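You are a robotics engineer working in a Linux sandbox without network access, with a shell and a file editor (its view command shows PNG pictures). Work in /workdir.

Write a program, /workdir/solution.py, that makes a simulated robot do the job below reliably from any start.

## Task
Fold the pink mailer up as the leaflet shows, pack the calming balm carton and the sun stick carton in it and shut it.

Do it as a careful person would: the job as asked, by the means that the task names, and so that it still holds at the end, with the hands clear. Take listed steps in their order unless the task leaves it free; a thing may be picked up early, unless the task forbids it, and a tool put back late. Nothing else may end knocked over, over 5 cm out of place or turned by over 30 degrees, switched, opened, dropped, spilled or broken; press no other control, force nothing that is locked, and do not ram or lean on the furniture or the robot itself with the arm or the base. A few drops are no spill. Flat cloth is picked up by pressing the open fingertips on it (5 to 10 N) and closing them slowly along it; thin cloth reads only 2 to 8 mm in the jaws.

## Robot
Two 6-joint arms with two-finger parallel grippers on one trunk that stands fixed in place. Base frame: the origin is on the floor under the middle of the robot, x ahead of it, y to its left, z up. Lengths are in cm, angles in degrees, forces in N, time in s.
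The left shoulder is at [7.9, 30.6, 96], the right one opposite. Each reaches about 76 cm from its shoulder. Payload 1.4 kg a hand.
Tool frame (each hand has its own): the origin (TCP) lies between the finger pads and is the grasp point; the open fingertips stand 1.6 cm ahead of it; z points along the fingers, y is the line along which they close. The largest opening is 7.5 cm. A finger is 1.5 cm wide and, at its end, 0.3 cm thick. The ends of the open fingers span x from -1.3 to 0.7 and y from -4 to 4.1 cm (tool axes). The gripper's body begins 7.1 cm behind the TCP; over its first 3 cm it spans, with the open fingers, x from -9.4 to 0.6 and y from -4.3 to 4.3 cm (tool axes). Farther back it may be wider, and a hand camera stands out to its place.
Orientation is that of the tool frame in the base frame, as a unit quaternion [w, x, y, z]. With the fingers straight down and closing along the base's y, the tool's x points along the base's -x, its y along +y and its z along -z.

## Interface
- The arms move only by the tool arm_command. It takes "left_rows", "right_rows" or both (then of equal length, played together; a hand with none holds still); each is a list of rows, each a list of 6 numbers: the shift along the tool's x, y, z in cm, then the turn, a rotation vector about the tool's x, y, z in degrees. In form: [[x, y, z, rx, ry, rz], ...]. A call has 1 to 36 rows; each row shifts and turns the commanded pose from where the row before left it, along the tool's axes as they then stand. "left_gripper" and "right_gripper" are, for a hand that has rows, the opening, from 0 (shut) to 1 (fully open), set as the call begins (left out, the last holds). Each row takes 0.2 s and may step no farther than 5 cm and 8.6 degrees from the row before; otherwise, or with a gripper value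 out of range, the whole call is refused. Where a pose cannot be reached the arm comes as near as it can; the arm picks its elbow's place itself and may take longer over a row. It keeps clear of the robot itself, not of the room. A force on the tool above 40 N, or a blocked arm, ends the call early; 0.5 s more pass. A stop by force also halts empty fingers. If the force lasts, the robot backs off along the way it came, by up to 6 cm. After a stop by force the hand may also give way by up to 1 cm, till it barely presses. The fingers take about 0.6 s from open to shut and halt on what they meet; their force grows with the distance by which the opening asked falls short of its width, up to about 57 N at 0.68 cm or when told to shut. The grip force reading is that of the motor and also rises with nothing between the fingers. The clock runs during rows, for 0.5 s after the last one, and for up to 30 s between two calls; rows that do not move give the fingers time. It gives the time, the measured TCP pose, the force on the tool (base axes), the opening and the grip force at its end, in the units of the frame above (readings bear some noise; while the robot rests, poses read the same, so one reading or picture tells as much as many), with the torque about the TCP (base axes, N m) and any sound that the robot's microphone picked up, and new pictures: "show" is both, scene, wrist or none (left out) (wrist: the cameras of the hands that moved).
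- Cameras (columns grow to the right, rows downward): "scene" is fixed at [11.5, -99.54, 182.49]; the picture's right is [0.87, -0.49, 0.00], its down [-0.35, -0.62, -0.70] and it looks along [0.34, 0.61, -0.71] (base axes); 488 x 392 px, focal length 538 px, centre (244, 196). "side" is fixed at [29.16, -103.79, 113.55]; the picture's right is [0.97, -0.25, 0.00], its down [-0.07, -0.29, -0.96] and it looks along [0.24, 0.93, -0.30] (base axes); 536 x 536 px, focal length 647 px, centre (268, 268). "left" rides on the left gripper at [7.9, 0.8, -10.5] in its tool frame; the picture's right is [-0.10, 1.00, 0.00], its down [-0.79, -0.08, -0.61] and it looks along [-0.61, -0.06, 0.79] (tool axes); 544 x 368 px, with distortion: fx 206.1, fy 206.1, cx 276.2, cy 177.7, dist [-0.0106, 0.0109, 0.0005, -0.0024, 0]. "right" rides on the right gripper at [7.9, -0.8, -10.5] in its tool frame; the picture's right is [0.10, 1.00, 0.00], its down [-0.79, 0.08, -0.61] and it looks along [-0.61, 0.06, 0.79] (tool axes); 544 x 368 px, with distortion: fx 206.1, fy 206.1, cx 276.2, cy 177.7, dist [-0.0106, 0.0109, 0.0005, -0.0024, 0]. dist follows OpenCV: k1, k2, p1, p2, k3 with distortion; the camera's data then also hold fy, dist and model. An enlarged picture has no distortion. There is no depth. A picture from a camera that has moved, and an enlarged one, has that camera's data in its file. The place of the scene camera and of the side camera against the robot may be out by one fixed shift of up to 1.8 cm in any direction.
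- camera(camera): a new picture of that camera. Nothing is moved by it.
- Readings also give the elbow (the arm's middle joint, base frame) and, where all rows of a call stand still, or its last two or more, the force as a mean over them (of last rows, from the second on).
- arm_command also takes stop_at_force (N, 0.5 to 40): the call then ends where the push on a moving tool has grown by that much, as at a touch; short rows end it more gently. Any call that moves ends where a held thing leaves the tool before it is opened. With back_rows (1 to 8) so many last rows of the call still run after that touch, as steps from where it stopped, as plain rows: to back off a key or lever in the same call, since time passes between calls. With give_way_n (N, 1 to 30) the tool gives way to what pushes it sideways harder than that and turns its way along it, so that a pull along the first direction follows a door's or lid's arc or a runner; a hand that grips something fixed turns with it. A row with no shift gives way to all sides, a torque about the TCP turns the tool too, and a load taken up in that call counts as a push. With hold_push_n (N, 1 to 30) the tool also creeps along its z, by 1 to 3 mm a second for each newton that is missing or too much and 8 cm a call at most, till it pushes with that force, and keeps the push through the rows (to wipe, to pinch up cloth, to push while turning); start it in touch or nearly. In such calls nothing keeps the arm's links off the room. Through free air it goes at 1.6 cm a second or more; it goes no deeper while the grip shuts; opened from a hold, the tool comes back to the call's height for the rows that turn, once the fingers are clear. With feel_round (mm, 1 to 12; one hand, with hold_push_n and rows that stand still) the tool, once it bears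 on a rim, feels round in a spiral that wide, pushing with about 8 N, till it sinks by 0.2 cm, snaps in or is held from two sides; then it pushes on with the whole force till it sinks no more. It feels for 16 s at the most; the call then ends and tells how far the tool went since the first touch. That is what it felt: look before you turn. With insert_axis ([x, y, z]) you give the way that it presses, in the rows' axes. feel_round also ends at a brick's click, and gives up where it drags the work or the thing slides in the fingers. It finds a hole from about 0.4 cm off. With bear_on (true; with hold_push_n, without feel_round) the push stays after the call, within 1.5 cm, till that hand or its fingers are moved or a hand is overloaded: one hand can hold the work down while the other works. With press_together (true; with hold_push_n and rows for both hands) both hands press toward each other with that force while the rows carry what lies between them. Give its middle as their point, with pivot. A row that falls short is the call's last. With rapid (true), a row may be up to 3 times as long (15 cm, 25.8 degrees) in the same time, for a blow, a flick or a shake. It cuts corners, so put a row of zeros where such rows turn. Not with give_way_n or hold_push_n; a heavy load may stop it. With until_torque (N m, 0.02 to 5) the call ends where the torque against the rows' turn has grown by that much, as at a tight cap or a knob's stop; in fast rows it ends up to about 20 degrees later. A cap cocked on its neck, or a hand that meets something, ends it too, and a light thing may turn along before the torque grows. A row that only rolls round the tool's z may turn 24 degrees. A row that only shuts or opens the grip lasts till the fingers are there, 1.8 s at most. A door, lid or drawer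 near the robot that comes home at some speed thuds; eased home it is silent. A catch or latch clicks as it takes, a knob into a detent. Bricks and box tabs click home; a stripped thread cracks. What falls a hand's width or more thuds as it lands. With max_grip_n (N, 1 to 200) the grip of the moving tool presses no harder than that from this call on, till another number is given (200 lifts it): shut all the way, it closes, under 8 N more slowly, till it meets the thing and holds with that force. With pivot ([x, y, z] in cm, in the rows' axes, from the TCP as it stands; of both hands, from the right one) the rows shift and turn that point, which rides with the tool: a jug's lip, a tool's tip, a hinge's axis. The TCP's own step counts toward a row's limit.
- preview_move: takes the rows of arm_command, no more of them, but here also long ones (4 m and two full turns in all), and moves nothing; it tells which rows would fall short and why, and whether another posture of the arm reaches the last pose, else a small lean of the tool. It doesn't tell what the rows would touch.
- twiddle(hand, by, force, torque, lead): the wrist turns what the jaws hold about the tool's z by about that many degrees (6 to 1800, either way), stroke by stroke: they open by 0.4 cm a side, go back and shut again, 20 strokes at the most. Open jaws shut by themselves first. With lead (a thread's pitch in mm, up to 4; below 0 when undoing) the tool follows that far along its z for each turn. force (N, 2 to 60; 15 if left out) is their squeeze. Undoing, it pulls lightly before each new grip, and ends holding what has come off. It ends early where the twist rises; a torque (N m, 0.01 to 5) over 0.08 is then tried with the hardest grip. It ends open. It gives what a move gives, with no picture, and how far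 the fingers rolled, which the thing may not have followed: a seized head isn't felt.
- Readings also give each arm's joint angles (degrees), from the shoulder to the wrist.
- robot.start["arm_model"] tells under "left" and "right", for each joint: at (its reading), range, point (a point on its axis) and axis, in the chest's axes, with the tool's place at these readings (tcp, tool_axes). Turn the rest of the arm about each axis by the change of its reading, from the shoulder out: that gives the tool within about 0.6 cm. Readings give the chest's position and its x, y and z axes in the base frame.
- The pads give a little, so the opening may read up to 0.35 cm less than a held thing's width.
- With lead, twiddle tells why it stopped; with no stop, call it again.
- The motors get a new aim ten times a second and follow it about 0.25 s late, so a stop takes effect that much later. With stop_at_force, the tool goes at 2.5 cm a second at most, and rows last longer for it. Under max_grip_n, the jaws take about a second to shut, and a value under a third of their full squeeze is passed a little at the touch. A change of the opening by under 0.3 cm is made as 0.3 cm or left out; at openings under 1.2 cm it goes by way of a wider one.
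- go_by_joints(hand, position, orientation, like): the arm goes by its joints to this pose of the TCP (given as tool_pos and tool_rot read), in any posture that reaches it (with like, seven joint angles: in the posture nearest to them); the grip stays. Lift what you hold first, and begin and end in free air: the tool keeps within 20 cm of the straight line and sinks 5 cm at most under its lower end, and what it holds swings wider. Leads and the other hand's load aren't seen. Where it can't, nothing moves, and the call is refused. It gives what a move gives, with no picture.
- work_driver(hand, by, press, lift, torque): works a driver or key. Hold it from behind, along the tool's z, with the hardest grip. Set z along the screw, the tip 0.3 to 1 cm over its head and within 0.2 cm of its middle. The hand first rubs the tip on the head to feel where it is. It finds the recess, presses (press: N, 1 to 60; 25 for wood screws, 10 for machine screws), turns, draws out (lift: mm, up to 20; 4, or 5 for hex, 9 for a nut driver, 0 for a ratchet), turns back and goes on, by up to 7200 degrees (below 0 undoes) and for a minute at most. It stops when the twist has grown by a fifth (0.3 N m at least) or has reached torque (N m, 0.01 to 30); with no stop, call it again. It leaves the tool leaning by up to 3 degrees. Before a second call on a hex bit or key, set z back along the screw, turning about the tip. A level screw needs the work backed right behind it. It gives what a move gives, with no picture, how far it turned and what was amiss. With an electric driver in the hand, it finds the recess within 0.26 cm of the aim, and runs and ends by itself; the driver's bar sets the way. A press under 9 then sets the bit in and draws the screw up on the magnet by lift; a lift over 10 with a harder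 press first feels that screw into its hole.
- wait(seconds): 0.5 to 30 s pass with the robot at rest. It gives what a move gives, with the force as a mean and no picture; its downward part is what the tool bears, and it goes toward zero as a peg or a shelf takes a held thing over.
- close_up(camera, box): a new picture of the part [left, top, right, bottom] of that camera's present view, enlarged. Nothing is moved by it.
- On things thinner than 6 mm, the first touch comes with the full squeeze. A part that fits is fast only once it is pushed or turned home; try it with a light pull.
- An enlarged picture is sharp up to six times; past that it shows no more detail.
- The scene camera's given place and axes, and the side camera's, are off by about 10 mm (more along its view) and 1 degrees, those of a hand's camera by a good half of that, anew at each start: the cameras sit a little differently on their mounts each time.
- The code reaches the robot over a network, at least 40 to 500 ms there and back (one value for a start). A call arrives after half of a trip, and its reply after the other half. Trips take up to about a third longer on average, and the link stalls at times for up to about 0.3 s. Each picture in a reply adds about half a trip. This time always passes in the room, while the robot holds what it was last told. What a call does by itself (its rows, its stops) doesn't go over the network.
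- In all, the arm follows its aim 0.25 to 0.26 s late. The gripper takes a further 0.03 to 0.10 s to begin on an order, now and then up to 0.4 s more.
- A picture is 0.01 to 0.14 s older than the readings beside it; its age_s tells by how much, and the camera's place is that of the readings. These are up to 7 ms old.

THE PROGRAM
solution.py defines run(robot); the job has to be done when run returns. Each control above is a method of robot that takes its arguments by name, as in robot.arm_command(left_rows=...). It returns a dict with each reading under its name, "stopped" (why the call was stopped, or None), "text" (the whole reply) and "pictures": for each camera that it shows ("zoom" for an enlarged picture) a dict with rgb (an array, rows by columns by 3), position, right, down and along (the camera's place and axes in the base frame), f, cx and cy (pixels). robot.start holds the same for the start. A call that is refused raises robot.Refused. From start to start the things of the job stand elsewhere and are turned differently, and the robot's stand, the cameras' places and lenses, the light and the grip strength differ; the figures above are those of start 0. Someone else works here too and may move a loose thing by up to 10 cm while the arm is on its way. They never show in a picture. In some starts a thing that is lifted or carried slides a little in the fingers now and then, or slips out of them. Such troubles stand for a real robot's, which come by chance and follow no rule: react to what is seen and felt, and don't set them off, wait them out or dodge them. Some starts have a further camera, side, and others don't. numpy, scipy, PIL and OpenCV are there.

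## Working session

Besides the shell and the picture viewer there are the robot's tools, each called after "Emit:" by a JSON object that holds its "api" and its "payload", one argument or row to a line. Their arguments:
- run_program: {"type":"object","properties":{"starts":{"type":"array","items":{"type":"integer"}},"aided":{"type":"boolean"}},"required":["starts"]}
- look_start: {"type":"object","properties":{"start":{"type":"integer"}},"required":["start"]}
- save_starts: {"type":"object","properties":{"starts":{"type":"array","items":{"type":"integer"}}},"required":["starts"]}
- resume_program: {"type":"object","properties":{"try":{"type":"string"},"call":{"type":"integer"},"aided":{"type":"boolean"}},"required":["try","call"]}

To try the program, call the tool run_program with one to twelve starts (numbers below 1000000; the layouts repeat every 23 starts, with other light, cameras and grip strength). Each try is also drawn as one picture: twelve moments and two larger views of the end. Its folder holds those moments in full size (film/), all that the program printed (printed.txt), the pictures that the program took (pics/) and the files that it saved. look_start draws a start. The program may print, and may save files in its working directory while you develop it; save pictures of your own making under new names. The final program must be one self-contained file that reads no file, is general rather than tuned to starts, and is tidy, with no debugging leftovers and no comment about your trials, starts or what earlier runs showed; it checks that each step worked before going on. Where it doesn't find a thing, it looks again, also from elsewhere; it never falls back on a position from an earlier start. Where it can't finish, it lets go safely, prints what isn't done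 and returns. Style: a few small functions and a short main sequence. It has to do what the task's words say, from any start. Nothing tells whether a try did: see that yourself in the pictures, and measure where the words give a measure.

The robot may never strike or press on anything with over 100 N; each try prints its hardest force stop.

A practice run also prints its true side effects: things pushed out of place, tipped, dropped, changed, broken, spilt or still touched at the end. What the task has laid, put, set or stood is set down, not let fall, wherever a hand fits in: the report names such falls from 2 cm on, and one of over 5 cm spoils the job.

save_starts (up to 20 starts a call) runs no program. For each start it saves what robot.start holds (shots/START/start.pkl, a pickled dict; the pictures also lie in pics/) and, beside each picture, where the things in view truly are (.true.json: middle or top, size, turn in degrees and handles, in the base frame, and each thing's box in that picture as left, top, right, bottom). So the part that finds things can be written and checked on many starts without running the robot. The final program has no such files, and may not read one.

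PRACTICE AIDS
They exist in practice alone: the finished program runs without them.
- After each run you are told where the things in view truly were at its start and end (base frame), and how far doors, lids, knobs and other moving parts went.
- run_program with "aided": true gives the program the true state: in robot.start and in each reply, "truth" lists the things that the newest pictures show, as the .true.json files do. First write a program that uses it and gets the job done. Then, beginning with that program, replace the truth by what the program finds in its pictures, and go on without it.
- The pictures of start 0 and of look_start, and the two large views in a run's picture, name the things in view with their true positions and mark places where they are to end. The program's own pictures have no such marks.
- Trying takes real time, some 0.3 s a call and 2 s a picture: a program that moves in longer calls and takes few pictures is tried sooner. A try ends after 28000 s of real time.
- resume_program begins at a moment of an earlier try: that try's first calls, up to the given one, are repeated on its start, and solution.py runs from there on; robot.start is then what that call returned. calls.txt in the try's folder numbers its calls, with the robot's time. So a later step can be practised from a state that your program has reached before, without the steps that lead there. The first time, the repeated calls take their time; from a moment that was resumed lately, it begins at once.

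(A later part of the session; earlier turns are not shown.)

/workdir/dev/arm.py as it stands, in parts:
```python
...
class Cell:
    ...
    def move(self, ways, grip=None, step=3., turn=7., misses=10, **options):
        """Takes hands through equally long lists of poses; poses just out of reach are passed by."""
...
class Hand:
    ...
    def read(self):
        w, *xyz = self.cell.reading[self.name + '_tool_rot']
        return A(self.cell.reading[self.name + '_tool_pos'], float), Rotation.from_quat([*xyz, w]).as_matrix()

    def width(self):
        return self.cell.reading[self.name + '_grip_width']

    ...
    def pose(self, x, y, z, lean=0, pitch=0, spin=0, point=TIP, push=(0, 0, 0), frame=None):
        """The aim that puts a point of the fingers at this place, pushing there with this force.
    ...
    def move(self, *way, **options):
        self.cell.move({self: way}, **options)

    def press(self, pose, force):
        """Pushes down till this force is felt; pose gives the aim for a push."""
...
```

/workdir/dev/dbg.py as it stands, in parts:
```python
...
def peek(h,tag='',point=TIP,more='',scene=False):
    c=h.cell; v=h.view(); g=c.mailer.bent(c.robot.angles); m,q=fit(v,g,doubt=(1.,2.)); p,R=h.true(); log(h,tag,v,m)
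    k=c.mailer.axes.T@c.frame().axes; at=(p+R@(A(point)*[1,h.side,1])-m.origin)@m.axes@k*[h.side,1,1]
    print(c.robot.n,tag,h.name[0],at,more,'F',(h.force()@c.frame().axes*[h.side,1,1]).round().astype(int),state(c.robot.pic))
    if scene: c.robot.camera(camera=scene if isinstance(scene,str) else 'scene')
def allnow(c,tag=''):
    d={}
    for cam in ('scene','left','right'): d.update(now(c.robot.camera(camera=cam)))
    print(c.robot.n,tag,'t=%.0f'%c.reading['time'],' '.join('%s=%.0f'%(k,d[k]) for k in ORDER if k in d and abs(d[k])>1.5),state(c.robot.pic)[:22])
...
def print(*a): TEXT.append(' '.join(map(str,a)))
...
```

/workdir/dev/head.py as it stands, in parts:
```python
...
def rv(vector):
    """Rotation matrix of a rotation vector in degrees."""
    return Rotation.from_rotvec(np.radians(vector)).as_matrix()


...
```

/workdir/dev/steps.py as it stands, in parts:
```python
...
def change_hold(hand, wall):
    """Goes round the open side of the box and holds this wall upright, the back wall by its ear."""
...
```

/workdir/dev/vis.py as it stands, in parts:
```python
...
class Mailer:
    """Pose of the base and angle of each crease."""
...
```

```bash
cd /workdir && cat dev/head.py dev/arm.py dev/dbg.py dev/b.py dev/lg.py
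```

```text
import contextlib
import itertools
import re

import cv2
import numpy as np
from numpy.linalg import norm
from scipy.optimize import least_squares
from scipy.spatial.transform import Rotation

A = np.array
TABLE = 74.
UP = A([0, 0, 1.])


def sin(a):
    return np.sin(np.radians(a))


def cos(a):
    return np.cos(np.radians(a))


def rv(vector):
    """Rotation matrix of a rotation vector in degrees."""
    return Rotation.from_rotvec(np.radians(vector)).as_matrix()


def vr(matrix):
    return np.degrees(Rotation.from_matrix(matrix).as_rotvec())


def Rz(a):
    return rv([0, 0, a])


def heading(axes):
    return np.degrees(np.arctan2(axes[1, 0], axes[0, 0]))


def angle_about(axis, a, b):
    return np.degrees(np.arctan2(np.cross(a, b) @ axis, a @ b))


def wrap(a, period=360):
    return (a + period / 2) % period - period / 2


class Trouble(Exception):
    """A step that did not work."""




# ---------------------------------------------------------------- the hands
TIP = A([.05, 0, 1.85])                                 # end of the shut fingers, tool axes
CAMERA = A([10.3, 0, -11.4])                            # outer edge of the hand's camera, tool axes
OPEN = 7.5
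DOWN = A([[0, -1, 0], [-1, 0, 0], [0, 0, -1.]])         # fingers down, camera toward the robot
STIFFNESS = (75, 75, 75, 10, 10, 10)                    # N m / rad, from the shoulder to the wrist
ROOM = Mailer([0, 0, TABLE], Rz(-90))                   # x to the robot's right, y ahead


class Cell:
    """The robot, its last readings and what is known of the mailer."""

    def __init__(self, robot):
        self.robot, self.reading, self.mailer, self.clicks = robot, robot.start, None, 0
        self.hands = self.left, self.right = Hand(self, 'left'), Hand(self, 'right')

    def frame(self):
        """The mailer's axes, turned by quarters till y points away from the robot."""
        quarters = round(wrap(-90 - heading(self.mailer.axes)) / 90)
        return Mailer(self.mailer.origin, self.mailer.axes @ Rz(90 * quarters))

    def bend(self, angles):
        self.mailer = self.mailer.bent(angles)

    def move(self, ways, grip=None, step=3., turn=7., misses=10, **options):
        """Takes hands through equally long lists of poses; poses just out of reach are passed by."""
        ways = fill_in(ways, step, turn)
        if grip is not None:
            options.update({hand.name + '_gripper': grip / OPEN for hand in ways})
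        while any(ways.values()):
            rows = {hand.name + '_rows': hand.rows(way[:36]) for hand, way in ways.items()}
            self.reading = self.robot.arm_command(**rows, **options)
            self.clicks += ''.join(re.findall('heard.*', self.reading['text'])).count('click')
            short = (re.search(r'out of reach.*?row (\d+)', self.reading['text'])
                     or re.search(r'row (\d+).*held thing left', self.reading['stopped'] or ''))
            if short or self.reading['stopped']:
                for hand in ways:
                    hand.aim = hand.read()
                misses -= 1
                if not short or not misses:
                    raise Trouble(self.reading['stopped'] or 'a pose is out of reach')
            ways = {hand: way[int(short[1]) if short else 36:] for hand, way in ways.items()}
            ways = fill_in(ways, step, turn)


def fill_in(ways, step, turn):
    """The same ways in steps no longer than these, the hands keeping time with each other."""
    filled, last = {hand: [] for hand in ways}, [hand.aim for hand in ways]
    for goals in zip(*ways.values()):
        legs = [(q - p, vr(R.T @ S)) for (p, R), (q, S) in zip(last, goals)]
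        count = int(max(max(norm(shift) / step, norm(twist) / turn) for shift, twist in legs)) + 1
        for hand, (p, R), (shift, twist) in zip(ways, last, legs):
            filled[hand] += [(p + t * shift, R @ rv(t * twist)) for t in np.arange(1, count + 1) / count]
        last = goals
    return filled


class Hand:
    """Places are given for the right hand; the left hand mirrors them."""

    def __init__(self, cell, name):
        self.cell, self.name, self.side = cell, name, 1 if name == 'right' else -1
        self.aim = self.read()
        self.mount, self.skew, self.lift = np.zeros(3), np.eye(3), 0.     # errors of camera and readings
        self.verticals = []                                               # as read and as seen, tool axes

    @property
    def other(self):
        return self.cell.left if self.side > 0 else self.cell.right

    def read(self):
        w, *xyz = self.cell.reading[self.name + '_tool_rot']
        return A(self.cell.reading[self.name + '_tool_pos'], float), Rotation.from_quat([*xyz, w]).as_matrix()

    def width(self):
        return self.cell.reading[self.name + '_grip_width']

    def force(self):
        return A(self.cell.reading[self.name + '_ft_force'])

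    def true(self):
        """The tool's pose, corrected by what the camera has shown."""
        p, R = self.read()
        return p + R @ TIP + self.lift * UP - R @ self.skew @ TIP, R @ self.skew

    def where(self, point=TIP):
        (p, R), frame = self.true(), self.cell.frame()
        return (p + R @ (A(point) * [1, self.side, 1]) - frame.origin) @ frame.axes * [self.side, 1, 1]

    def joints(self, p, R):
        """A point on each joint's axis and its direction, with the tool at this pose."""
        hub = A([6, -30 * self.side, 96.])
        wrist = p - R @ [4.4, 0, 16.6]
        out = (wrist - hub) * [1, 1, 0] / norm((wrist - hub)[:2])
        across = np.cross(UP, out)
        link = R[:, 2] - across * (across @ R[:, 2])
        link /= norm(link)
        shoulder, forearm_end = hub + 2 * out, wrist - 7.4 * link
        span = forearm_end - shoulder
        bend = np.arccos(np.clip((span @ span + 26.4 ** 2 - 25.2 ** 2) / (2 * 26.4 * norm(span)), -1, 1))
        elbow = shoulder + 26.4 * rv(-np.degrees(bend) * across) @ span / norm(span)
        return [(hub, UP), (shoulder, across), (elbow, across), (forearm_end, across),
                (wrist, np.cross(across, link)), (wrist, R[:, 2])]

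    def slack(self, p, R):
        """How far a pose lies within the arm's reach, its joints' ranges and the room before the robot."""
        _, (shoulder, across), (elbow, _), (forearm_end, _), (wrist, bend_axis), _ = self.joints(p, R)
        flex = angle_about(across, forearm_end - elbow, wrist - forearm_end) - 13.76
        roll, camera = angle_about(R[:, 2], bend_axis, R[:, 0]), p + R @ CAMERA
        return min(51.6 - norm(forearm_end - shoulder), (88 - abs(flex)) / 4, (118 - abs(roll)) / 4,
                   max(camera[0] - 22, camera[2] - 92))

    def pose(self, x, y, z, lean=0, pitch=0, spin=0, point=TIP, push=(0, 0, 0), frame=None):
        """The aim that puts a point of the fingers at this place, pushing there with this force.
        The hand leans to its own side by lean and toward the robot by pitch."""
        frame = frame or self.cell.frame()
        axes, point = frame.axes * [self.side, 1, 1], A(point) * [1, self.side, 1]
        R = axes @ rv([pitch, 0, 0]) @ rv([0, lean, 0]) @ Rz(spin) @ DOWN * [1, self.side, 1]
        tip = frame.origin + axes @ [x, y, z] - self.lift * UP + R @ (TIP - point)
        R = R @ self.skew.T
        shift, twist = np.zeros(3), np.zeros(3)
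        for (on, axis), k in zip(self.joints(tip - R @ TIP, R), STIFFNESS):
            give = axis @ np.cross(tip + R @ (point - TIP) - on, axes @ push) / 100 / k
            shift, twist = shift + give * np.cross(axis, tip - on), twist + give * axis
        R = rv(np.degrees(twist)) @ R
        return tip + shift - R @ TIP, R

    def above(self, height):
        p, R = self.read()
        return p + height * UP, R

    def rows(self, way):
        starts, self.aim = [self.aim, *way], way[-1]
        return [[float(v) for v in (*R.T @ (q - p), *vr(R.T @ S))] for (p, R), (q, S) in zip(starts, way)]

    def move(self, *way, **options):
        self.cell.move({self: way}, **options)

    def press(self, pose, force):
        """Pushes down till this force is felt; pose gives the aim for a push."""
        push = felt = 0
        for _ in range(8):
            push += np.clip((force - felt) / 1.8, -6, 6)
            self.move(pose((0, 0, -push)), step=.7)
            felt = self.force()[2]
            if abs(felt - force) < 3:
                break
        if VERB[0] or abs(felt - force) > 3: print('   press', round(push), round(felt))  #D

    def trace(self, way, limit, tries=2):
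        """Goes through places (arguments of pose, and a grip), making up for what the soft arm lags.
        Ends where the push grows beyond the limit, and tells how many places it has passed."""
        lead = np.zeros(3)
        for passed, (at, facing, point, push, grip) in enumerate(way):
            for _ in range(tries):
                self.move(self.pose(*(at + lead), *facing, point, push), step=1.5, grip=grip)
                if norm(self.force()) > limit:
                    return passed
                lag = at - self.where(point) + .08 * A(push)
                lead += .7 * lag
                lead *= 3.5 / max(norm(lead), 3.5)
                if norm(lag) < .5:
                    break
            traced(self, passed, way, lead)  #D
        return len(way)

    def view(self):
        """A picture from the hand's camera, with the camera where it truly is."""
        view = View(self.cell.robot.camera(camera=self.name)['pictures'][self.name])
        (p, R), (q, S) = self.read(), self.true()
        view.eye = q + S @ R.T @ (view.eye + self.mount @ view.axes - p)
        view.axes = view.axes @ R @ S.T
        return view

    def mount_error(self):
        """The camera's true place on the hand follows from where it sees the open fingertips."""
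        view, (p, R), half = self.view(), self.true(), self.width() / 2 + .15
        tips = p + A([[.65, -half, 1.6], [.65, half, 1.6]]) @ R.T
        pixels = fingertips(view, view.project(tips))
        return np.zeros(3) if pixels is None else view.axes @ (eye_from_tips(view, tips, pixels) - view.eye)

    def adopt(self, seen):
        """Takes the mailer as seen; any tilt or height of it is an error of this hand's readings."""
        (p, R), read = self.true(), self.read()[1]
        self.verticals.append((read.T @ UP, R.T @ seen.axes[:, 2]))
        pairs = A([*zip(np.eye(3), np.eye(3)), *self.verticals[-40:]])
        weights = [.02] * 3 + [1] * (len(pairs) - 4) + [300]
        self.skew = Rotation.align_vectors(pairs[:, 0], pairs[:, 1], weights)[0].as_matrix()
        tip, level = p + R @ TIP, read @ self.skew @ R.T
        origin = tip + level @ (seen.origin - tip)
        self.lift += TABLE - origin[2]
        self.cell.mailer = Mailer([*origin[:2], TABLE], Rz(heading(level @ seen.axes)), seen.angles)

    def look(self, *free, view=None):
        """Sees where the mailer lies now, and how these creases stand."""
        view = view or self.view()
        seen, found = fit(view, self.cell.mailer, free, doubt=(1., 2.))
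        if found < .6:
            elsewhere = search(view, self.cell.mailer, 12, np.arange(-24, 25, 8))
            seen, found = elsewhere if elsewhere[1] > max(found + .1, .6) else (seen, found)
        looked(self, view, seen, found)  #D
        if found < .4:
            raise Trouble('the mailer is not to be seen')
        self.adopt(seen)

    def gauge(self, ranges):
        """The angles of creases, each of which may be anywhere in its range."""
        view = self.view()
        seen = fit(view, self.cell.mailer, doubt=(1., 2.))[0]
        for name, (low, high) in 2 * list(ranges.items()):
            seen = max((seen.bent({name: a}) for a in np.arange(low, high + 1, 3.)), key=lambda m: agreement(view, m))
        self.cell.bend(seen.angles)
        self.look(*ranges, view=view)
        gauged(self, ranges)  #D
        return self.cell.mailer.angles

    def choose(self, *shapes):
        """Which of these sets of angles the mailer has."""
        view = self.view()
        scores = [agreement(view, fit(view, self.cell.mailer.bent(shape), doubt=(1., 2.))[0]) for shape in shapes]
        print('   choose', A(scores))  #D
        self.cell.bend(shapes[np.argmax(scores)])
        self.look(view=view)
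        return shapes[np.argmax(scores)]

import pickle,sys,traceback
np.set_printoptions(precision=1, suppress=True, linewidth=200)
LOG=[]; SEEN={}; SNAPS={}; COUNT={}; VERB=[0]; RESUME=None; STOP=None; BASE=0
SH={'front wall':'F','back wall':'B','lid':'L','tuck flap':'T'}
ORDER='F B L T lG rG lFE rFE lBE rBE lO lW lI rO rW rI'.split()
LONG={'F':'front','B':'back','L':'lid','T':'tuck'}
for s,n in(('l','left '),('r','right ')): LONG.update({s+k:n+v for k,v in dict(G='wing',FE='front ear',BE='back ear',O='outer',W='top',I='inner').items()})
SHORT={v:k for k,v in LONG.items()}
def short(n):
    n=n[12:]
    if n in SH: return SH[n]
    s,r=n.split(' ',1); return s[0]+{'front ear':'FE','back ear':'BE','outer wall':'O','wall top':'W','inner wall':'I','lid wing':'G'}[r]
def thing(r,n):
    t=[t for t in r.get('truth') or [] if t['name']==n]; return t[0] if t else None
def now(r): return {short(t['name']):t['now'] for t in r.get('truth') or [] if 'now' in t}
def state(r):
    d=now(r); m=thing(r,'pink mailer'); o=''
    if m:
        k=(*m['centre'][:2],m['yaw'],m.get('tilt') or 0)
        if np.abs(A(k)-SEEN.get('m',0)).max()>.45: o='M%.1f,%.1f y%.0f t%.0f '%k; SEEN['m']=k
    o+=' '.join('%s=%.0f'%(k,d[k]) for k in ORDER if k in d and abs(d[k]-SEEN.get(k,0))>1.5)
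    SEEN.update({k:v for k,v in d.items() if abs(v-SEEN.get(k,0))>1.5}); return '# '+o if o else ''
class Spy:
    def __init__(s,r): s.r=r; s.start=r.start; s.Refused=r.Refused; s.n=BASE; s.pic=r.start; s.angles={LONG[k]:v for k,v in now(r.start).items()}
    def __getattr__(s,k):
        def f(**a):
            r=getattr(s.r,k)(**a); s.n+=1; t=r.get('text','')
            if r.get('pictures'): s.pic=r; s.angles.update({LONG[k]:v for k,v in now(r).items()})
            bad=[l[:5]+l[l.find('('):] for l in t.split('\n') if 'out of reach' in l]
            if r.get('stopped') or bad: print('  !!',s.n,where_from(),(r.get('stopped') or '')[:100],bad)
            for l in t.split('\n'):
                if 'sound' in l or 'hear' in l or 'click' in l: print('  ~',s.n,l[:120])
            return r
        return f
def where_from():
    return [f.name for f in traceback.extract_stack() if f.name not in('f','where_from','move','look','looked','gauge','gauged','trace','traced','peek','view')][-1]
def log(h,tag,view,m): LOG.append((h.cell.robot.n,tag,h.name,{**h.cell.robot.pic,'text':''},view.eye,view.axes,m.origin,m.axes,dict(m.angles),dict(h.cell.robot.angles)))
def looked(h,view,seen,q):
    r=h.cell.robot; tag=where_from(); log(h,tag,view,seen); st=state(r.pic); t=thing(r.pic,'pink mailer')
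    dev=(norm(seen.origin-h.cell.mailer.origin),np.degrees(np.arccos(min(seen.axes[2,2],1))))
    wrong=' '.join('%s~%.0f'%(SHORT[k],seen.angles[k]) for k in r.angles if abs(r.angles[k]-seen.angles[k])>9)
    if st or q<.65 or VERB[0] or dev[1]>2.5: print(r.n,tag,h.name[0],'q%.2f d%.1f,%.0f'%(q,*dev),wrong,st)
def gauged(h,names): print('   gauge',*['%s %.0f(%.0f)'%(SHORT[n],h.cell.mailer.angles[n],h.cell.robot.angles.get(n,999)) for n in names])
def traced(h,i,way,lead):
    if VERB[0]>1 or (VERB[0] and i==len(way)-1): peek(h,'t%d'%i,way[i][2],'want %s lead %s'%(A(way[i][0]),lead))
def peek(h,tag='',point=TIP,more='',scene=False):
    c=h.cell; v=h.view(); g=c.mailer.bent(c.robot.angles); m,q=fit(v,g,doubt=(1.,2.)); p,R=h.true(); log(h,tag,v,m)
    k=c.mailer.axes.T@c.frame().axes; at=(p+R@(A(point)*[1,h.side,1])-m.origin)@m.axes@k*[h.side,1,1]
    print(c.robot.n,tag,h.name[0],at,more,'F',(h.force()@c.frame().axes*[h.side,1,1]).round().astype(int),state(c.robot.pic))
    if scene: c.robot.camera(camera=scene if isinstance(scene,str) else 'scene')
def allnow(c,tag=''):
    d={}
    for cam in ('scene','left','right'): d.update(now(c.robot.camera(camera=cam)))
    print(c.robot.n,tag,'t=%.0f'%c.reading['time'],' '.join('%s=%.0f'%(k,d[k]) for k in ORDER if k in d and abs(d[k])>1.5),state(c.robot.pic)[:22])
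def dump(): pickle.dump(LOG,open('log.pkl','wb')); pickle.dump(SNAPS,open('snap.pkl','wb'))
class Halt(BaseException): pass
import builtins; TEXT=[]; BRIEF=[]; MAXFAIL=4
def print(*a): TEXT.append(' '.join(map(str,a)))
def failed(c,step,t):
    BRIEF.append('%s@%d:%s'%(step.__name__,c.robot.n,str(t)[:45])); print('  FAILED',[(f.name,f.lineno) for f in traceback.extract_tb(t.__traceback__)][1:]); allnow(c)
    if len(BRIEF)>=MAXFAIL: raise Halt
def checkpoint(c,step,sub=0):
    """True: skip this step (it lies before the resume point)."""
    global RESUME
    if sub: key='%s.%d'%(step.__name__,COUNT['close_side'])
    else: COUNT[step.__name__]=k=COUNT.get(step.__name__,0)+1; key='%s.%d'%(step.__name__,k)
    if not RESUME:
        while key in SNAPS: key+='+'
    if RESUME:
        c.mailer=ROOM; name,_,num=RESUME['key'].rstrip('+').partition('.')
        if key=='close_side.'+num and name in('hold','fold_ears','raise_side','roll_side','latch_side'): return False
        if key!=RESUME['key'].rstrip('+'): return True
        s=RESUME; RESUME=None; c.reading=s['reading']; c.mailer=s['mailer'] and Mailer(*s['mailer']); c.robot.angles=s['angles']; SEEN.update(s['seen'])
        for h in c.hands: h.__dict__.update(s[h.name])
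    m=c.mailer; SNAPS[key]=dict(key=key,n=c.robot.n,reading={k:v for k,v in c.reading.items() if k.startswith(('left_','right_','time'))},mailer=m and (m.origin,m.axes,dict(m.angles)),angles=dict(c.robot.angles),seen=dict(SEEN),
        **{h.name:{k:(list(v) if isinstance(v,list) else v) for k,v in h.__dict__.items() if k!='cell'} for h in c.hands})
    print('==',key,c.robot.n,'t%.0f'%c.reading['time'])
    if key==STOP: raise Halt
def debugged(main):
    def run(robot):
        try: main(Spy(robot))
        except Halt: pass
        except Exception: print(*[(f.name,f.lineno) for f in traceback.extract_tb(sys.exc_info()[2])][2:],repr(sys.exc_info()[1])[:200])
        finally:
            dump(); open('log.txt','w').write('\n'.join(TEXT)+'\n')
            builtins.print(*(TEXT if VERB[0] else BRIEF+TEXT[-2:]),sep='\n')
    return run
def saw_carton(h,name,view,c,miss,lean,pitch):
    t=thing(h.cell.robot.pic,name+' carton'); log(h,'carton',view,h.cell.mailer)
    if not(t and c): return print(h.cell.robot.n,name,'miss',miss)
    e=(c.origin[:2]-t['centre'][:2],wrap(heading(c.axes)-t['yaw'],180))
    if miss>.3 or abs(e[1])>4 or norm(e[0])>1 or VERB[0]: print(h.cell.robot.n,name[:3],'miss %.2f err'%miss,e[0],'%.0f'%e[1],(lean,pitch))
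# python3 dev/b.py [final] [stop=key] [from=RUN/key] [verb=n] [extra=file]
import sys,glob,pickle,re
o=dict((a+'=').split('=')[:2] for a in sys.argv[1:]); rd=lambda f:open('/workdir/dev/%s.py'%f).read()
if 'final' in o:
    s=''.join(map(rd,('doc','head','vis','arm','steps'))); s=''.join(l for l in s.splitlines(True) if not l.rstrip().endswith('#D'))
else:
    s=''.join(map(rd,('head','vis','arm','dbg','steps')))+(rd(o['extra']) if 'extra' in o else '')+'\nrun=debugged(run); STOP=%r; VERB[0]=%s\n'%(o.get('stop'),o.get('verb',0))
    if 'from' in o:
        run,key,*new=o['from'].split('/'); d=glob.glob('/workdir/runs/%s*'%run)[0]; snap=pickle.load(open(d+'/snap.pkl','rb'))[key]; snap['key']=(new or [key])[0]
        s+='RESUME=pickle.loads(%r); BASE=RESUME["n"]\n'%pickle.dumps(snap); print('resume',d.split('/')[-1],snap['n'])
open('/workdir/solution.py','w').write(s); exec(s,{}); print(s.count('\n'),'lines')
# python3 dev/lg.py RUN [+] n|tag ... -> m0.png of logged wrist views (+: draw the model)
exec(open('/workdir/dev/vt.py').read())
ims=[]
for e in logof(sys.argv[1]):
    if e[1] in sys.argv[2:] or str(e[0]) in sys.argv[2:]:
        v,m=entry(e); im=draw(v,m) if '+' in sys.argv else v.rgb[...,::-1].astype(np.uint8).copy(); cv2.putText(im,'%d %s'%e[:2],(4,16),0,.6,(0,255,255),2); ims.append(im)
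        if e[1]=='carton':
            for n in CARTONS:
                p=carton_pixels(v,n)
                if p is not None: cv2.polylines(im,[cv2.convexHull(np.int32(p))],True,(255,0,0))
mont(ims,'/workdir/m0.png',min(3,len(ims)),.7 if len(ims)>2 else 1)
```

```bash
cd /workdir && cat dev/vis.py; cat dev/geo.py
```

```text
# ---------------------------------------------------------------- the blank
# Mailer frame: origin on the table under the base's middle, x to its right, y toward the lid.
HALF = 0.15                                             # half the board's thickness


def both_halves(half):
    return half + [(-x, y) for x, y in half[::-1]]


def blank_panels():
    """name: (parent, a point on the crease, direction away from it, outline as it lies flat)"""
    panels = {
        'base': (None, (0, 0), (0, 1), both_halves([(8.83, -5.65), (8.83, 5.65)])),
        'front': ('base', (0, -5.65), (0, -1), both_halves(
            [(8.48, -5.65), (8.48, -11.85), (1.05, -11.85), (.85, -11.25), (.35, -10.85)])),
        'back': ('base', (0, 5.65), (0, 1), both_halves([(8.48, 5.65), (8.48, 11.95)])),
        'lid': ('back', (0, 11.95), (0, 1), both_halves([(7.72, 11.95), (7.72, 22.91)])),
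        'tuck': ('lid', (0, 22.91), (0, 1), both_halves(
            [(7.2, 22.91), (7.2, 26.25), (6.9, 27.4), (6.05, 28.25), (4.9, 28.55)]))}
    ear = [(8.48, 6), (13.35, 6), (13.7, 6.35), (13.7, 10.2), (11.15, 11.6), (8.48, 11.75)]
    tab = [(21.85, 1.8), (22.15, 1.95), (22.15, 4.05), (21.85, 4.2), (21.85, 5.13), (15.82, 5.42)]
    for side, s in (('right ', 1), ('left ', -1)):
        for name, parent, x, outline in (
                ('wing', 'lid', 7.72, [(7.72, 12.25), (9.2, 12.65), (10.2, 13.3), (11.3, 14.4),
                                       (13.05, 16.9), (13.05, 20.4), (7.72, 22.25)]),
                ('back ear', 'back', 8.48, ear),
                ('front ear', 'front', 8.48, [(x, -y) for x, y in ear]),
                ('outer', 'base', 8.83, [(8.83, -5.83), (15.13, -5.83), (15.13, 5.83), (8.83, 5.83)]),
                ('top', side + 'outer', 15.13, [(15.13, -5.42), (15.82, -5.42), (15.82, 5.42), (15.13, 5.42)]),
                ('inner', side + 'top', 15.82, tab + [(x, -y) for x, y in tab[::-1]])):
            panels[side + name] = (parent, (s * x, 0), (s, 0), [(s * u, v) for u, v in outline])
    return panels


PANELS = blank_panels()
NAMES = list(PANELS)
SLOTS = [[(s * 7.92, e * 1.8), (s * 8.4, e * 1.8), (s * 8.4, e * 4.17), (s * 7.92, e * 4.17)]
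         for s in (1, -1) for e in (1, -1)]


def panel_at(xy, chart=[]):
    """Index of the panel at these points of the flat blank, -1 beside it."""
    if not chart:
        chart.append(np.full((1200, 1200), -1, np.int16))
        for i, outline in [*enumerate(p[3] for p in PANELS.values()), *((-1, s) for s in SLOTS)]:
            cv2.fillPoly(chart[0], [np.int32(np.round((A(outline) + 30) * 20))], i)
    cell = np.clip(np.round((xy + 30) * 20), 0, 1199).astype(int)
    return chart[0][cell[..., 1], cell[..., 0]]


def rim_points():
    """Points along all outlines: place, outward direction, panel, panel beyond it (or -1)."""
    found = []
    for i, outline in [*enumerate(p[3] for p in PANELS.values()), *((0, s) for s in SLOTS)]:
        for a, b in zip(A(outline), np.roll(outline, -1, 0)):
            length = norm(b - a)
            out = A([b[1] - a[1], a[0] - b[0]]) / length
            for t in (np.arange(round(length / .5)) + .5) / max(round(length / .5), 1):
                p = a + t * (b - a)
                out = out if panel_at(p - .1 * out) == i else -out
                found.append([*p, *out, i, panel_at(p + .1 * out)])
    found = A(found)
    return found[:, :2], found[:, 2:4], found[:, 4].astype(int), found[:, 5].astype(int)


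def face_points():
    """Points spread over all panels, a little off the rim, and their panels."""
    grid = np.mgrid[-21:21.1:1.4, -11.2:28:1.4].reshape(2, -1).T
    inside = np.min([panel_at(grid + d) for d in ((0, 0), (.4, .4), (.4, -.4), (-.4, .4), (-.4, -.4))], 0) >= 0
    return grid[inside], panel_at(grid[inside])


RIM, RIM_OUT, RIM_OF, RIM_NEXT = rim_points()
FACE, FACE_OF = face_points()


def carries(a, b):
    return b is not None and (a == b or carries(a, PANELS[b][0]))


CARRIES = {a: A([carries(a, b) for b in NAMES]) for a in NAMES}


class Mailer:
    """Pose of the base and angle of each crease."""

    def __init__(self, origin, axes, angles=()):
        self.origin, self.axes = A(origin, float), A(axes)
        self.angles = {**dict.fromkeys(NAMES, 0.), **dict(angles)}

    def bent(self, angles=()):
        return Mailer(self.origin, self.axes, {**self.angles, **dict(angles)})

    def frames(self):
        """Per panel: the rotation and shift that take its flat mid-plane into the room."""
        turn, shift = [self.axes], [self.origin + HALF * self.axes[:, 2]]
        for name in NAMES[1:]:
            parent, at, (u, v), _ = PANELS[name]
            k, at, c, s = NAMES.index(parent), A([*at, 0]), cos(self.angles[name]), sin(self.angles[name])
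            bend = A([[v * v + c * u * u, 0, -s * u], [0, u * u + c * v * v, -s * v], [s * u, s * v, c]])
            turn.append(turn[k] @ bend)
            shift.append(shift[k] + turn[k] @ (at - bend @ at))
        return A(turn), A(shift)

    def faces(self):
        turn, shift = self.frames()
        return np.einsum('nij,nj->ni', turn[FACE_OF][:, :, :2], FACE) + shift[FACE_OF]


# ---------------------------------------------------------------- pictures
class View:
    """A picture without distortion, with its camera and its colour classes."""

    def __init__(self, picture):
        rgb, self.f, self.c = picture['rgb'], picture['f'], A([picture['cx'], picture['cy']])
        self.eye = A(picture['position'], float)
        self.axes = A([picture['right'], picture['down'], picture['along']])
        if picture.get('dist') is not None:
            lens = A([[self.f, 0, self.c[0]], [0, picture['fy'], self.c[1]], [0, 0, 1]])
            ideal = A([[self.f, 0, self.c[0]], [0, self.f, self.c[1]], [0, 0, 1]])
            rgb = cv2.undistort(rgb, lens, A(picture['dist']), None, ideal)
        self.rgb = cv2.GaussianBlur(rgb.astype(np.float32), (0, 0), .7)
        r, g, b = np.log(self.rgb + 8).transpose(2, 0, 1)
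        self.red, self.blue, self.bright = r - g, b - g, self.rgb.max(2)
        self.known = cv2.dilate(np.uint8(self.bright > 55), np.ones((5, 5)))
        self.known = cv2.erode(self.known, np.ones((9, 9)), borderValue=0).astype(np.float32)
        ramp = lambda v, a, b: np.clip((v - a) / (b - a), 0, 1)
        self.pink = ramp(self.red, .12, .22) * ramp(self.blue, -.3, -.08) * ramp(self.bright, 45, 70)
        self.vote = np.float32(self.bright > 55) * (2 * self.pink - 1)
        self.colour = np.dstack([.6 * r, 1.5 * self.red, 1.5 * self.blue])

    def project(self, points):
        q = (points - self.eye) @ self.axes.T
        return self.c + self.f * q[..., :2] / np.maximum(q[..., 2:], .5)

    def on_level(self, px, z):
        ray = np.append((px - self.c) / self.f, 1) @ self.axes
        return self.eye + ray * (z - self.eye[2]) / min(ray[2], -1e-3)

    def sample(self, layer, px):
        px = px.astype(np.float32)
        return cv2.remap(layer, px[..., 0], px[..., 1], cv2.INTER_LINEAR)


def visible_rim(view, mailer):
    """The mailer's edges that the camera can see: points, pixels, outward pixel directions, panels,
    and whether they stand out against the room."""
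    turn, shift = mailer.frames()
    eye = np.einsum('kij,ki->kj', turn, view.eye - shift)
    face = np.sign(eye[:, 2])
    pts = np.einsum('nij,nj->ni', turn[RIM_OF][:, :, :2], RIM) + shift[RIM_OF]
    out = np.einsum('nij,nj->ni', turn[RIM_OF][:, :, :2], RIM_OUT)
    up = turn[RIM_OF][:, :, 2] * face[RIM_OF, None]
    along, ray, cut = np.cross(up, out), pts - view.eye, RIM_NEXT < 0
    across = np.cross(ray, along)
    across *= np.sign((across * out).sum(1, keepdims=True)) / norm(across, axis=1, keepdims=True)
    pts = pts + HALF * np.where(cut[:, None], up, across)
    keep = cut | ((face[RIM_OF] != face[RIM_NEXT]) & (face[RIM_OF] < 0))
    keep &= (np.abs((up * ray).sum(1)) > .12 * norm(ray, axis=1)) & (ray @ view.axes[2] > 2)
    pts, along, across, of, nxt = pts[keep], along[keep], across[keep], RIM_OF[keep], RIM_NEXT[keep]
    local = np.einsum('kij,nki->nkj', turn, pts[:, None] - shift)
    t = (eye[:, 2] - HALF * face) / (eye[:, 2] - local[..., 2] + 1e-9)
    hit = panel_at(eye[:, :2] + np.clip(t, 0, 4)[..., None] * (local[..., :2] - eye[:, :2]))
    own = (of[:, None] == np.arange(len(NAMES))) | (nxt[:, None] == np.arange(len(NAMES)))
    in_line = (t > 0) & (hit == np.arange(len(NAMES))) & ~own
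    px = view.project(pts)
    normal = (view.project(pts + .1 * along) - px) @ A([[0, 1], [-1, 0]])
    normal *= np.sign((normal * (view.project(pts + .1 * across) - px)).sum(1, keepdims=True))
    normal /= norm(normal, axis=1, keepdims=True) + 1e-9
    keep = ~(in_line & (t < .99)).any(1) & (view.sample(view.known, px[None])[0] > .9)
    return pts[keep], px[keep], normal[keep], of[keep], ~in_line.any(1)[keep]


def edge_strength(view, px, normal, reach):
    """How much each offset along the normals looks like the end of a pink face."""
    line = px[:, None] + np.arange(-reach - 2, reach + 3)[:, None] * normal[:, None]
    colour, pink, known = (view.sample(v, line) for v in (view.colour, view.pink, view.known))
    step = norm(colour[:, 3:-1] - colour[:, 1:-3], axis=2) + .5 * (pink[:, 1:-3] - pink[:, 3:-1])
    return np.clip(step, 0, None) * pink[:, :-4] * known[:, 2:-2]


def fit(view, guess, free=(), reaches=(14, 9, 6, 4, 2, 2), doubt=(1.5, 4.)):
    """Draws the model onto the picture's edges; gives it and the share of its rim that was found."""
    m, moved = guess.bent(), np.zeros(6 + len(free))
    prior = 1 / A([doubt[0]] * 3 + [np.radians(doubt[1])] * 3 + [np.radians(12)] * len(free)) ** 2
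    for reach in np.repeat(reaches, 2):
        pts, px, normal, of, clear = visible_rim(view, m)
        if len(pts) < 20:
            return guess, 0.
        offsets = np.arange(-reach - 1, reach + 2)
        strength = edge_strength(view, px, normal, reach + 1)
        best = 1 + (strength * np.exp(-.5 * (offsets / reach) ** 2))[:, 1:-1].argmax(1)
        lo, top, hi = (strength[np.arange(len(pts)), best + k] for k in (-1, 0, 1))
        miss = offsets[best] + np.clip(.5 * (hi - lo) / np.maximum(2 * top - lo - hi, 1e-3), -.5, .5)
        q = (pts - view.eye) @ view.axes.T
        grad = np.c_[normal, -(normal * q[:, :2]).sum(1) / q[:, 2]] * (view.f / q[:, 2:]) @ view.axes
        columns = [grad, np.cross(pts - m.origin, grad)]
        turn, shift = m.frames()
        for name in free:
            k, (_, at, (u, v), _) = NAMES.index(name), PANELS[name]
            lever = np.cross(pts - shift[k] - turn[k] @ [*at, 0], grad)
            columns.append((lever @ (turn[k] @ [v, -u, 0]) * CARRIES[name][of])[:, None])
        J, step = np.hstack(columns), np.zeros(len(moved))
        for _ in range(4):
            w = np.clip(top / .5, 0, 1) ** 2 / (1 + ((miss - J @ step) / (.3 + reach / 4)) ** 2) ** 2 / 4
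            step = np.linalg.solve(J.T * w @ J + np.diag(prior), J.T * w @ miss - prior * moved)
        moved += step
        m = Mailer(m.origin + step[:3], rv(np.degrees(step[3:6])) @ m.axes, m.angles)
        for name, d in zip(free, np.degrees(step[6:])):
            m.angles[name] += d
    return m, np.average((top > .15) & (np.abs(miss) < 1.3), weights=clear + .1)


def search(view, mailer, spread, turns):
    """The mailer shifted and turned on the table to where it covers the most pink."""
    shifts = np.mgrid[-spread:spread + 1:2, -spread:spread + 1:2, :1].reshape(3, -1).T
    shape = mailer.faces() - mailer.origin
    votes = A([view.sample(view.vote, view.project(mailer.origin + shifts[:, None] + shape @ Rz(a).T)).sum(1)
               for a in turns])
    fits = [fit(view, Mailer(mailer.origin + shifts[votes[i].argmax()], Rz(turns[i]) @ mailer.axes, mailer.angles),
                reaches=(20, 14, 9, 6, 4, 2, 2)) for i in np.argsort(-votes.max(1))[:4]]
    return max(fits, key=lambda found: found[1])


def agreement(view, mailer):
    """How well the model's edges and faces match the picture."""
    _, px, normal, *_ = visible_rim(view, mailer)
    edges = np.minimum(edge_strength(view, px, normal, 1).max(1), .5) - .15 if len(px) else 0
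    return np.sum(edges) + np.minimum(view.sample(view.vote, view.project(mailer.faces())[None]), 0).sum()


CARTONS = {'calming balm': A([4.2, 9., 1.9]), 'sun stick': A([3.6, 7.5, 1.9])}


def carton_pixels(view, name):
    """The clearest patch of this carton's colour: teal for the balm, orange for the sun stick."""
    mask = clear = view.red < -.35
    if name == 'sun stick':
        wood = (view.blue < -.3) & (view.red > .1) & (view.bright > 60)
        red, blue = (np.median(v[wood]) if wood.any() else 0 for v in (view.red, view.blue))
        mask, clear = (view.red > red + .2) & (view.blue < -.25), view.blue < blue - .15
    mask = cv2.morphologyEx(np.uint8(mask & (view.bright > 40)), cv2.MORPH_OPEN, np.ones((2, 2)), anchor=(0, 0))
    count, patches = cv2.connectedComponents(cv2.dilate(mask, np.ones((5, 5))))
    sizes = np.bincount(patches[(mask > 0) & clear], minlength=count)
    return np.argwhere((patches == sizes.argmax()) & (mask > 0))[:, ::-1] if sizes.max() > 25 else None


def find_carton(view, name, floor=TABLE):
    """A carton's pose on a level floor, and by how much its outline misses the picture's."""
    pixels = carton_pixels(view, name)
    if pixels is None:
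        return None, np.inf
    corners = (np.mgrid[:2, :2, :2].reshape(3, -1).T - [.5, .5, 0]) * CARTONS[name]
    ways = A([cos(np.arange(0, 360, 15)), sin(np.arange(0, 360, 15))])
    middle, extent = view.on_level(pixels.mean(0), floor + 1.3), (pixels @ ways).max(0)

    def miss(v):
        outline = (view.project([*v[:2], floor] + corners @ Rz(v[2]).T) @ ways).max(0)
        return (outline - extent) * norm(middle - view.eye) / view.f
    best = min((least_squares(miss, [*middle[:2], a], loss='soft_l1', f_scale=.2) for a in (0, 60, 120)),
               key=lambda result: result.cost)
    return Mailer([*best.x[:2], floor], Rz(best.x[2])), norm(best.fun) / 5


def fingertips(view, expected):
    """Pixels of the tips of the open fingers, which stand dark against the table."""
    found = []
    for u, v in expected:
        cols, rows = np.meshgrid(np.arange(u - 40, u + 40, .25), np.arange(v - 40, v + 50, .25))
        patch = view.sample(view.bright, np.dstack([cols, rows]))
        dark, light = np.percentile(patch, [5, 70])
        _, blobs = cv2.connectedComponents(np.uint8(patch < .6 * dark + .4 * light))
        finger = blobs == np.bincount(blobs[-1], minlength=2)[1:].argmax() + 1
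        if not finger.any() or finger[0].any():
            return None
        top = np.flatnonzero(finger.any(1))[0]
        found.append([cols[top:top + 16][finger[top:top + 16]].mean(), rows[top, 0]])
    return A(found)


def eye_from_tips(view, tips, pixels):
    """Where the camera must be to see these points at these pixels."""
    rays = np.c_[(pixels - view.c) / view.f, np.ones(len(tips))] @ view.axes
    across = [np.eye(3) - np.outer(r, r) / (r @ r) for r in rays]
    return np.linalg.solve(sum(across), sum(a @ t for a, t in zip(across, tips)))
for f in 'head vis arm'.split(): exec(open('/workdir/dev/%s.py'%f).read())
from scipy.ndimage import distance_transform_edt as edt
import itertools
np.set_printoptions(precision=1,suppress=True,linewidth=200)
G=.2; LO=A([-13,-9,-28.]); SHP=(140,90,165); _S={}
def solid(w):
    if w not in _S:
        x,y,z=np.meshgrid(*[LO[i]+G*np.arange(SHP[i]) for i in range(3)],indexing='ij'); ay=abs(y)
        xmin=np.interp(z,(-5.5,-4.3,-3,1.6),(-9.4,-6.3,-4.5,-.55)); t=np.interp(z,(-5.4,-1.2,1.6),(2.4,.65,.25))
        s=(z<=1.65)&(z>=-7.1)&(x<=.65)&(x>=xmin)&(ay>=w/2-.1)&(ay<=np.minimum(w/2+t,max(4.3,w/2+.7)))
        s|=(z<=-6.3)&(z>=-10.1)&(x<=.65)&(x>=-9.4)&(ay<=np.where(z<-7.1,4.3,max(w/2+.5,2.4)))
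        s|=(z<=-10)&(z>=-22)&((x+4.4)**2+y*y<3.1**2)
        s|=(abs(z+12.3)<.5)&(x>-4)&(x<8)&(ay<.8); s|=((x-8.6)**2+(z+11.4)**2<1.8**2)&(ay<2)
        pts=np.c_[x[s],y[s],z[s]]; _S[w]=((edt(~s)-edt(s)+s*.5-.5*~s)*G).astype(np.float32),pts[np.random.default_rng(0).choice(len(pts),2500)]
    return _S[w]
def sdf(w,p,R,pts):
    q=((pts-p)@R-LO)/G; ok=((q>0)&(q<A(SHP)-1)).all(1); d=np.full(len(pts),5.); i=np.round(q[ok]).astype(int); d[ok]=solid(w)[0][i[:,0],i[:,1],i[:,2]]; return d
g=np.stack(np.meshgrid(np.arange(-22.2,22.3,.45),np.arange(-12,29,.45)),-1).reshape(-1,2); k=panel_at(g); PX=np.r_[g[k>=0],RIM]; PK=np.r_[k[k>=0],RIM_OF]
def cloud(m):
    t,s=m.frames(); return np.einsum('nij,nj->ni',t[PK][:,:,:2],PX)+s[PK]
LONG={'F':'front','B':'back','L':'lid','T':'tuck'}
for s,n in(('l','left '),('r','right ')): LONG.update({s+k:n+v for k,v in dict(G='wing',FE='front ear',BE='back ear',O='outer',W='top',I='inner').items()})
SHORT={v:k for k,v in LONG.items()}; SHORT['base']='base'
def M(x=44,y=0,yaw=-90,**a):
    d={}
    for k,v in a.items():
        for kk in ([k] if k in LONG else ['l'+k,'r'+k]): d[LONG[kk]]=v
    return Mailer([x,y,74],Rz(yaw),d)
class Rb: start={s+'_tool_'+k:v for s in('left','right') for k,v in(('pos',[0,0,0]),('rot',[1,0,0,0]))}
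def hands(m=None):
    c=Cell(Rb); c.mailer=m; return c,c.left,c.right
def path(h,way,w,ms,tag='',lim=2,other=None):
    h.aim=way[0]; o={}; cl=[cloud(m) for m in ms]
    for i,P in enumerate(fill_in({h:way},2,7)[h]):
        for m,c in zip(ms,cl):
            for k,v in check(h,P,w,m,c).items(): o[k]=min(o.get(k,9),v)
        if other: o['other']=min(o.get('other',9),between(P,w,*other))
    print(tag,fmt(o,lim))
def ik(h,p,R):
    J=h.joints(p,R); hub,sh,el,fe,wr=[j[0] for j in J[:5]]; ac=J[1][1]; out=np.cross(ac,UP); ang=lambda v:np.degrees(np.arctan2(v@out,v[2]))
    q1=ang(el-sh); q3=wrap(ang(fe-el)-q1+13.76); q4=wrap(ang(wr-fe)-q1-q3); q5=90+np.degrees(np.arcsin(R[:,2]@ac)); ref=J[4][1]
    ref=ref*np.sign(np.cross(ac,wr-fe)@ref); q6=np.degrees(np.arctan2(np.cross(ref,R[:,0])@R[:,2],ref@R[:,0]))
    return dict(reach=51.6-norm(fe-sh),q4=88-abs(q4),q5=88-abs(q5-90),q6=118-abs(q6)),q6
def check(h,pose,w,m,pts=None):
    p,R=pose; d=sdf(w,p,R,cloud(m) if pts is None else pts)-.15; o={}
    for k in np.unique(PK[d<2.5]): o[SHORT[NAMES[k]]]=d[PK==k].min()
    hp=solid(w)[1]@R.T+p; far=solid(w)[1][:,2]<-.5; o['table']=hp[far,2].min()-74; lo=hp[:,2]<90
    if lo.any(): o['body']=hp[lo,0].min()-21.5
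    j=ik(h,p,R)[0]; o.update(reach=j['reach'],q4=j['q4']/4,q6=j['q6']/4,q5=j['q5']/4); return o
def between(a,wa,b,wb): return min(sdf(wa,*a,solid(wb)[1]@b[1].T+b[0]).min(),norm(a[0]-a[1]@[4.4,0,16.6]-b[0]+b[1]@[4.4,0,16.6])-20)
def fmt(o,lim=1.5): return ' '.join('%s%.1f'%(k+':',v) for k,v in sorted(o.items(),key=lambda t:t[1]) if v<lim)
def scan(h,stages,skip=(),leans=range(-10,61,10),pitches=range(-20,61,10),spins=range(-90,91,30),top=4,cap=2.):
    """stages: [(mailer,(x,y,z),w,point)] one orientation for all"""
    res=[]; cl=[cloud(s[0]) for s in stages]
    for o in itertools.product(leans,pitches,spins):
        worst={}
        for (m,xyz,w,pt),c in zip(stages,cl):
            for k,v in check(h,h.pose(*xyz,*o,point=pt,frame=m),w,m,c).items(): worst[k]=min(worst.get(k,9),v)
            if min([9]+[v+skip.get(k,0) for k,v in worst.items()])<-.3: break
        else: res.append((min([cap]+[v+skip.get(k,0) for k,v in worst.items()]),o,worst))
    res.sort(key=lambda r:-r[0])
    for r in res[:top]: print('   ',r[1],fmt(r[2],2))
    return res
def arc(r,a,t=.45): return r*cos(a)+t*sin(a),.15+r*sin(a)-t*cos(a)
def sweep(h,pose,w,ms,tag='',lim=2):
    o={}
    for m in ms:
        for k,v in check(h,pose,w,m).items(): o[k]=min(o.get(k,9),v)
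    print(tag,fmt(o,lim))
def spot0(panel,x,y,off,**ang):
    t,s=Mailer([0,0,0],np.eye(3),{LONG[k]:v for k,v in ang.items()}).frames(); k=NAMES.index(LONG[panel])
    return t[k]@[x,y,off]+s[k],t[k][:,2]
```

```bash
cd /workdir && cat runs/071_start4/log.txt | cut -c1-260 | head -120; ls runs/071_start4; nproc; free -g
```

```text
== close_side.1 167 t236
== hold.1 167 t236
169 hold l q0.82 d0.7,1  # B=81
175 held l [ 3.2 -5.7  4.6]  F [-1 -1 12] # M41.1,-0.4 y-89 t0 F=89 rBE=-27
== fold_ears.1 175 t250
177 see_side r q0.81 d0.4,1  
   gauge B 80(80) L -25(-26) rBE -25(-27) rFE -2(0)
180 e90 r [10.4  2.5  2.5]  F [ 2  2 -2] # rBE=70
182 e160 r [7.4 4.4 1.3]  F [ 2 -4  2] # M41.4,-0.1 y-87 t0 B=79 rBE=136
185 see_side r q0.86 d0.5,0  # rBE=70
   gauge B 79(79) L -26(-26) rBE 71(70) rFE -2(0)
188 e90 r [ 9.8 -2.   2.5]  F [ 1 -1  1] # rFE=73
190 e160 r [ 6.1 -4.1  1.5]  F [ 0  3 -1] # rFE=167
193 see_side r q0.87 d0.1,0  # rFE=86
   gauge B 79(79) L -25(-26) rBE 71(70) rFE 87(86)
== raise_side.1 193 t280
196 lifted r [24.7 -3.6  2.1]  F [1 0 0] # M41.0,0.3 y-88 t13 F=76 lBE=-28
199 under r [20.7 -4.5  0.4]  F [2 1 0] # M40.8,1.2 y-87 t0 F=91 rO=4 rW=4 rI=3
206 t3 r [11.4 -1.4  6.8] want [ 9.3 -1.   7.6] lead [-0.1  0.2 -0.1] F [ 1  2 -1] # M41.0,1.3 y-86 t0 B=78 rFE=89 rBE=85 rO=73
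207 raise_side r q0.79 d2.0,2 lBE~-38 rBE~71 
   gauge rO 80(73)
== roll_side.1 207 t296
218 t8 r [ 5.4 -0.7  2. ] want [ 5.6 -1.   2.7] lead [-0.4 -0.1 -0.2] F [ 0 -1  3] # B=79 rBE=89 rO=89 rW=64 rI=88
== latch_side.1 218 t306
222 pinched r [8.5 2.7 1.7] 0.85 F [ 1  1 -1] # rO=90 rW=59 rI=121
229 changed r [8.3 3.3 3.5] 0.85 F [ 3 -2  3] # M41.7,1.5 y-83 t3 B=83 lBE=5
   press 6 19
232 pressed r [8.5 3.6 2.6] 0.85 F [ 5 -5 19] # M41.8,1.5 y-83 t2 B=88 lBE=2 rW=61 rI=118
240 changed r [8.3 4.  1.9] 0.85 F [1 0 2] # M41.7,1.6 y-82 t2 
   press 8 23
244 pressed r [8.2 3.8 1.9] 0.85 F [ 4 -4 23] # M41.7,1.6 y-82 t1 
252 changed r [7.9 4.  2. ] 0.84 F [2 1 4] # M41.9,1.7 y-83 t2 B=91
   press 6 19
257 pressed r [8.1 3.6 2. ] 0.85 F [ 3 -5 19] 
265 changed r [8.  4.1 2. ] 0.85 F [0 0 3] # M41.6,1.9 y-82 t2 
   press 8 24
269 pressed r [7.9 3.9 2.1] 0.85 F [ 2 -3 24] # M41.7,1.9 y-82 t1 
   choose [40.2 45.9]
277 choose r q0.64 d0.3,2 lBE~-38 B~79 F~90 rBE~71 # M41.6,1.9 y-84 t0 F=63 rFE=86 rBE=81 rO=51 rW=36 rI=72
close_side: the side wall is not locked
  FAILED [('close_side', 1100)]
280  t=410 F=63 L=-26 rFE=86 rBE=81 rO=51 rW=36 rI=72 
290 find_mailer r q0.72 d2.3,1 lBE~-38 B~79 F~90 rBE~71 # lBE=-9
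== hold.1+ 290 t420
292 hold l q0.41 d0.7,0 lBE~-38 F~87 rBE~71 # B=82
298 held l [ 2.8 -5.6  5.3]  F [ 3 -2 12] # M41.4,-0.3 y-88 t0 F=89 B=78 rBE=76
== fold_ears.1+ 298 t435
300 see_side r q0.81 d0.7,2 lBE~-38 rFE~72 
   gauge B 78(78) L -24(-25) rBE 83(76) rFE 72(86)
== raise_side.1+ 300 t437
== roll_side.1+ 301 t442
  !! 309 roll_side stopped in row 2 (right hand): the held thing left the tool; the commanded pose is now the measured  []
  !! 311 roll_side stopped in row 1 (right hand): the held thing left the tool; the commanded pose is now the measured  []
  !! 313 roll_side stopped in row 1 (right hand): the held thing left the tool; the commanded pose is now the measured  []
317 t8 r [ 7.6 -1.3  2.2] want [ 5.6 -1.   2.7] lead [-2.9 -0.4 -0.8] F [ 6  0 11] # M41.4,0.0 y-87 t1 F=90 B=72 rFE=88 rBE=79 rO=63 rW=25 rI=59
== latch_side.1+ 317 t459
321 pinched r [9.3 2.8 4.2] 4.3 F [ 3 -2 13] # M45.1,0.8 y-85 t19 F=92 rBE=75 rO=54 rW=36 rI=50
324 pinched r [9.2 2.7 4.2] 4.3 F [ 2 -2 13] 
327 pinched r [9.2 2.9 4.2] 4.3 F [ 4 -2 12] 
close_side: the wall is not in the hand
  FAILED [('close_side', 1097), ('latch_side', 1075), ('change_hold', 979), ('grip_wall', 924)]
335  t=485 F=63 B=63 L=-26 rFE=72 lBE=-9 rBE=70 rO=35 rW=31 rI=72 # M45.4,2.8 y-87 t9 F=
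  !! 339 go_home  ['left (row 1: joint 6 at its end (1 is at the shoulder); short by 2.1 cm and 4.0 degrees)']
== hold.1++ 352 t510
354 hold l q0.05 d1.5,0 lBE~-38 B~78 F~100 rBE~83 rO~52 rW~44 # M46.4,4.0 y-86 t0 B=69 rFE=67 rO=41 rW=24
close_side: the mailer is not to be seen
  FAILED [('close_side', 1091), ('hold', 964), ('look', 542)]
357  t=516 F=62 B=69 rFE=67 lBE=-9 rO=41 rW=24 rI=72 
Not done: folding the right side, folding the left side, packing the calming balm, packing the sun stick, folding the tuck flap, folding the wings, shutting the lid
calls.txt
film
film.png
log.pkl
log.txt
pics
printed.txt
snap.pkl
solution.py
2
               total        used        free      shared  buff/cache   available
Mem:               3           0           3           0           0           3
Swap:              0           0           0
```

```bash
cd /workdir
python3 - <<'E'
import re
s=open('/workdir/dev/arm.py').read()
s=s.replace("""print('   press', round(push), round(felt))  #D
""","""print('   press', round(push), round(felt))  #D
        return push
""")
open('/workdir/dev/arm.py','w').write(s)
E
cat > dev/x3.py <<'E'

def latch_side(hand):
    cell = hand.cell
    def at(push=(0, 0, 0), y=3, z=1.3, pitch=48, rock=0):
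        m = cell.mailer
        frame = Mailer(m.origin + m.axes @ [8.48 * hand.side, 0, 4], m.axes @ rv([0, rock * hand.side, 0]))
        return hand.pose(0, y, z - 4, 0, pitch, point=(0, 0, 1.85), push=push, frame=frame)
    def pk(t):
        peek(hand, t, (0, 0, 1.85), (hand.width(), cell.reading[hand.name + '_finger_force']))
    hand.move(at(y=-1, z=3.2, pitch=28), at(z=3.2), grip=3, step=1)
    hand.move(at(z=2.7), at(z=2.7), grip=2.5, step=1, max_grip_n=200)
    hand.move(at(z=3.2), *[at(z=3.8)] * 4, grip=0, max_grip_n=40)
    pk('pinched')
    hand.move(at(z=2.2), grip=0, max_grip_n=12)
    pk('c12')
    change_hold(hand.other, 'back')
    pk('changed'); allnow(cell)
    hand.move(at(z=2.2), grip=0, max_grip_n=5)
    push = hand.press(at, 22)
    pk('pressed'); allnow(cell)
    for rock in (-7, 7, -7, 7, 0):
        hand.move(at((0, 0, -push), rock=rock), turn=3)
        pk('rock%d' % rock)
        if cell.clicks: break
    allnow(cell)
    raise Halt
E
python3 dev/b.py from=071/latch_side.1 extra=x3 verb=1
```

```text
resume 071_start4 218
1367 lines
```

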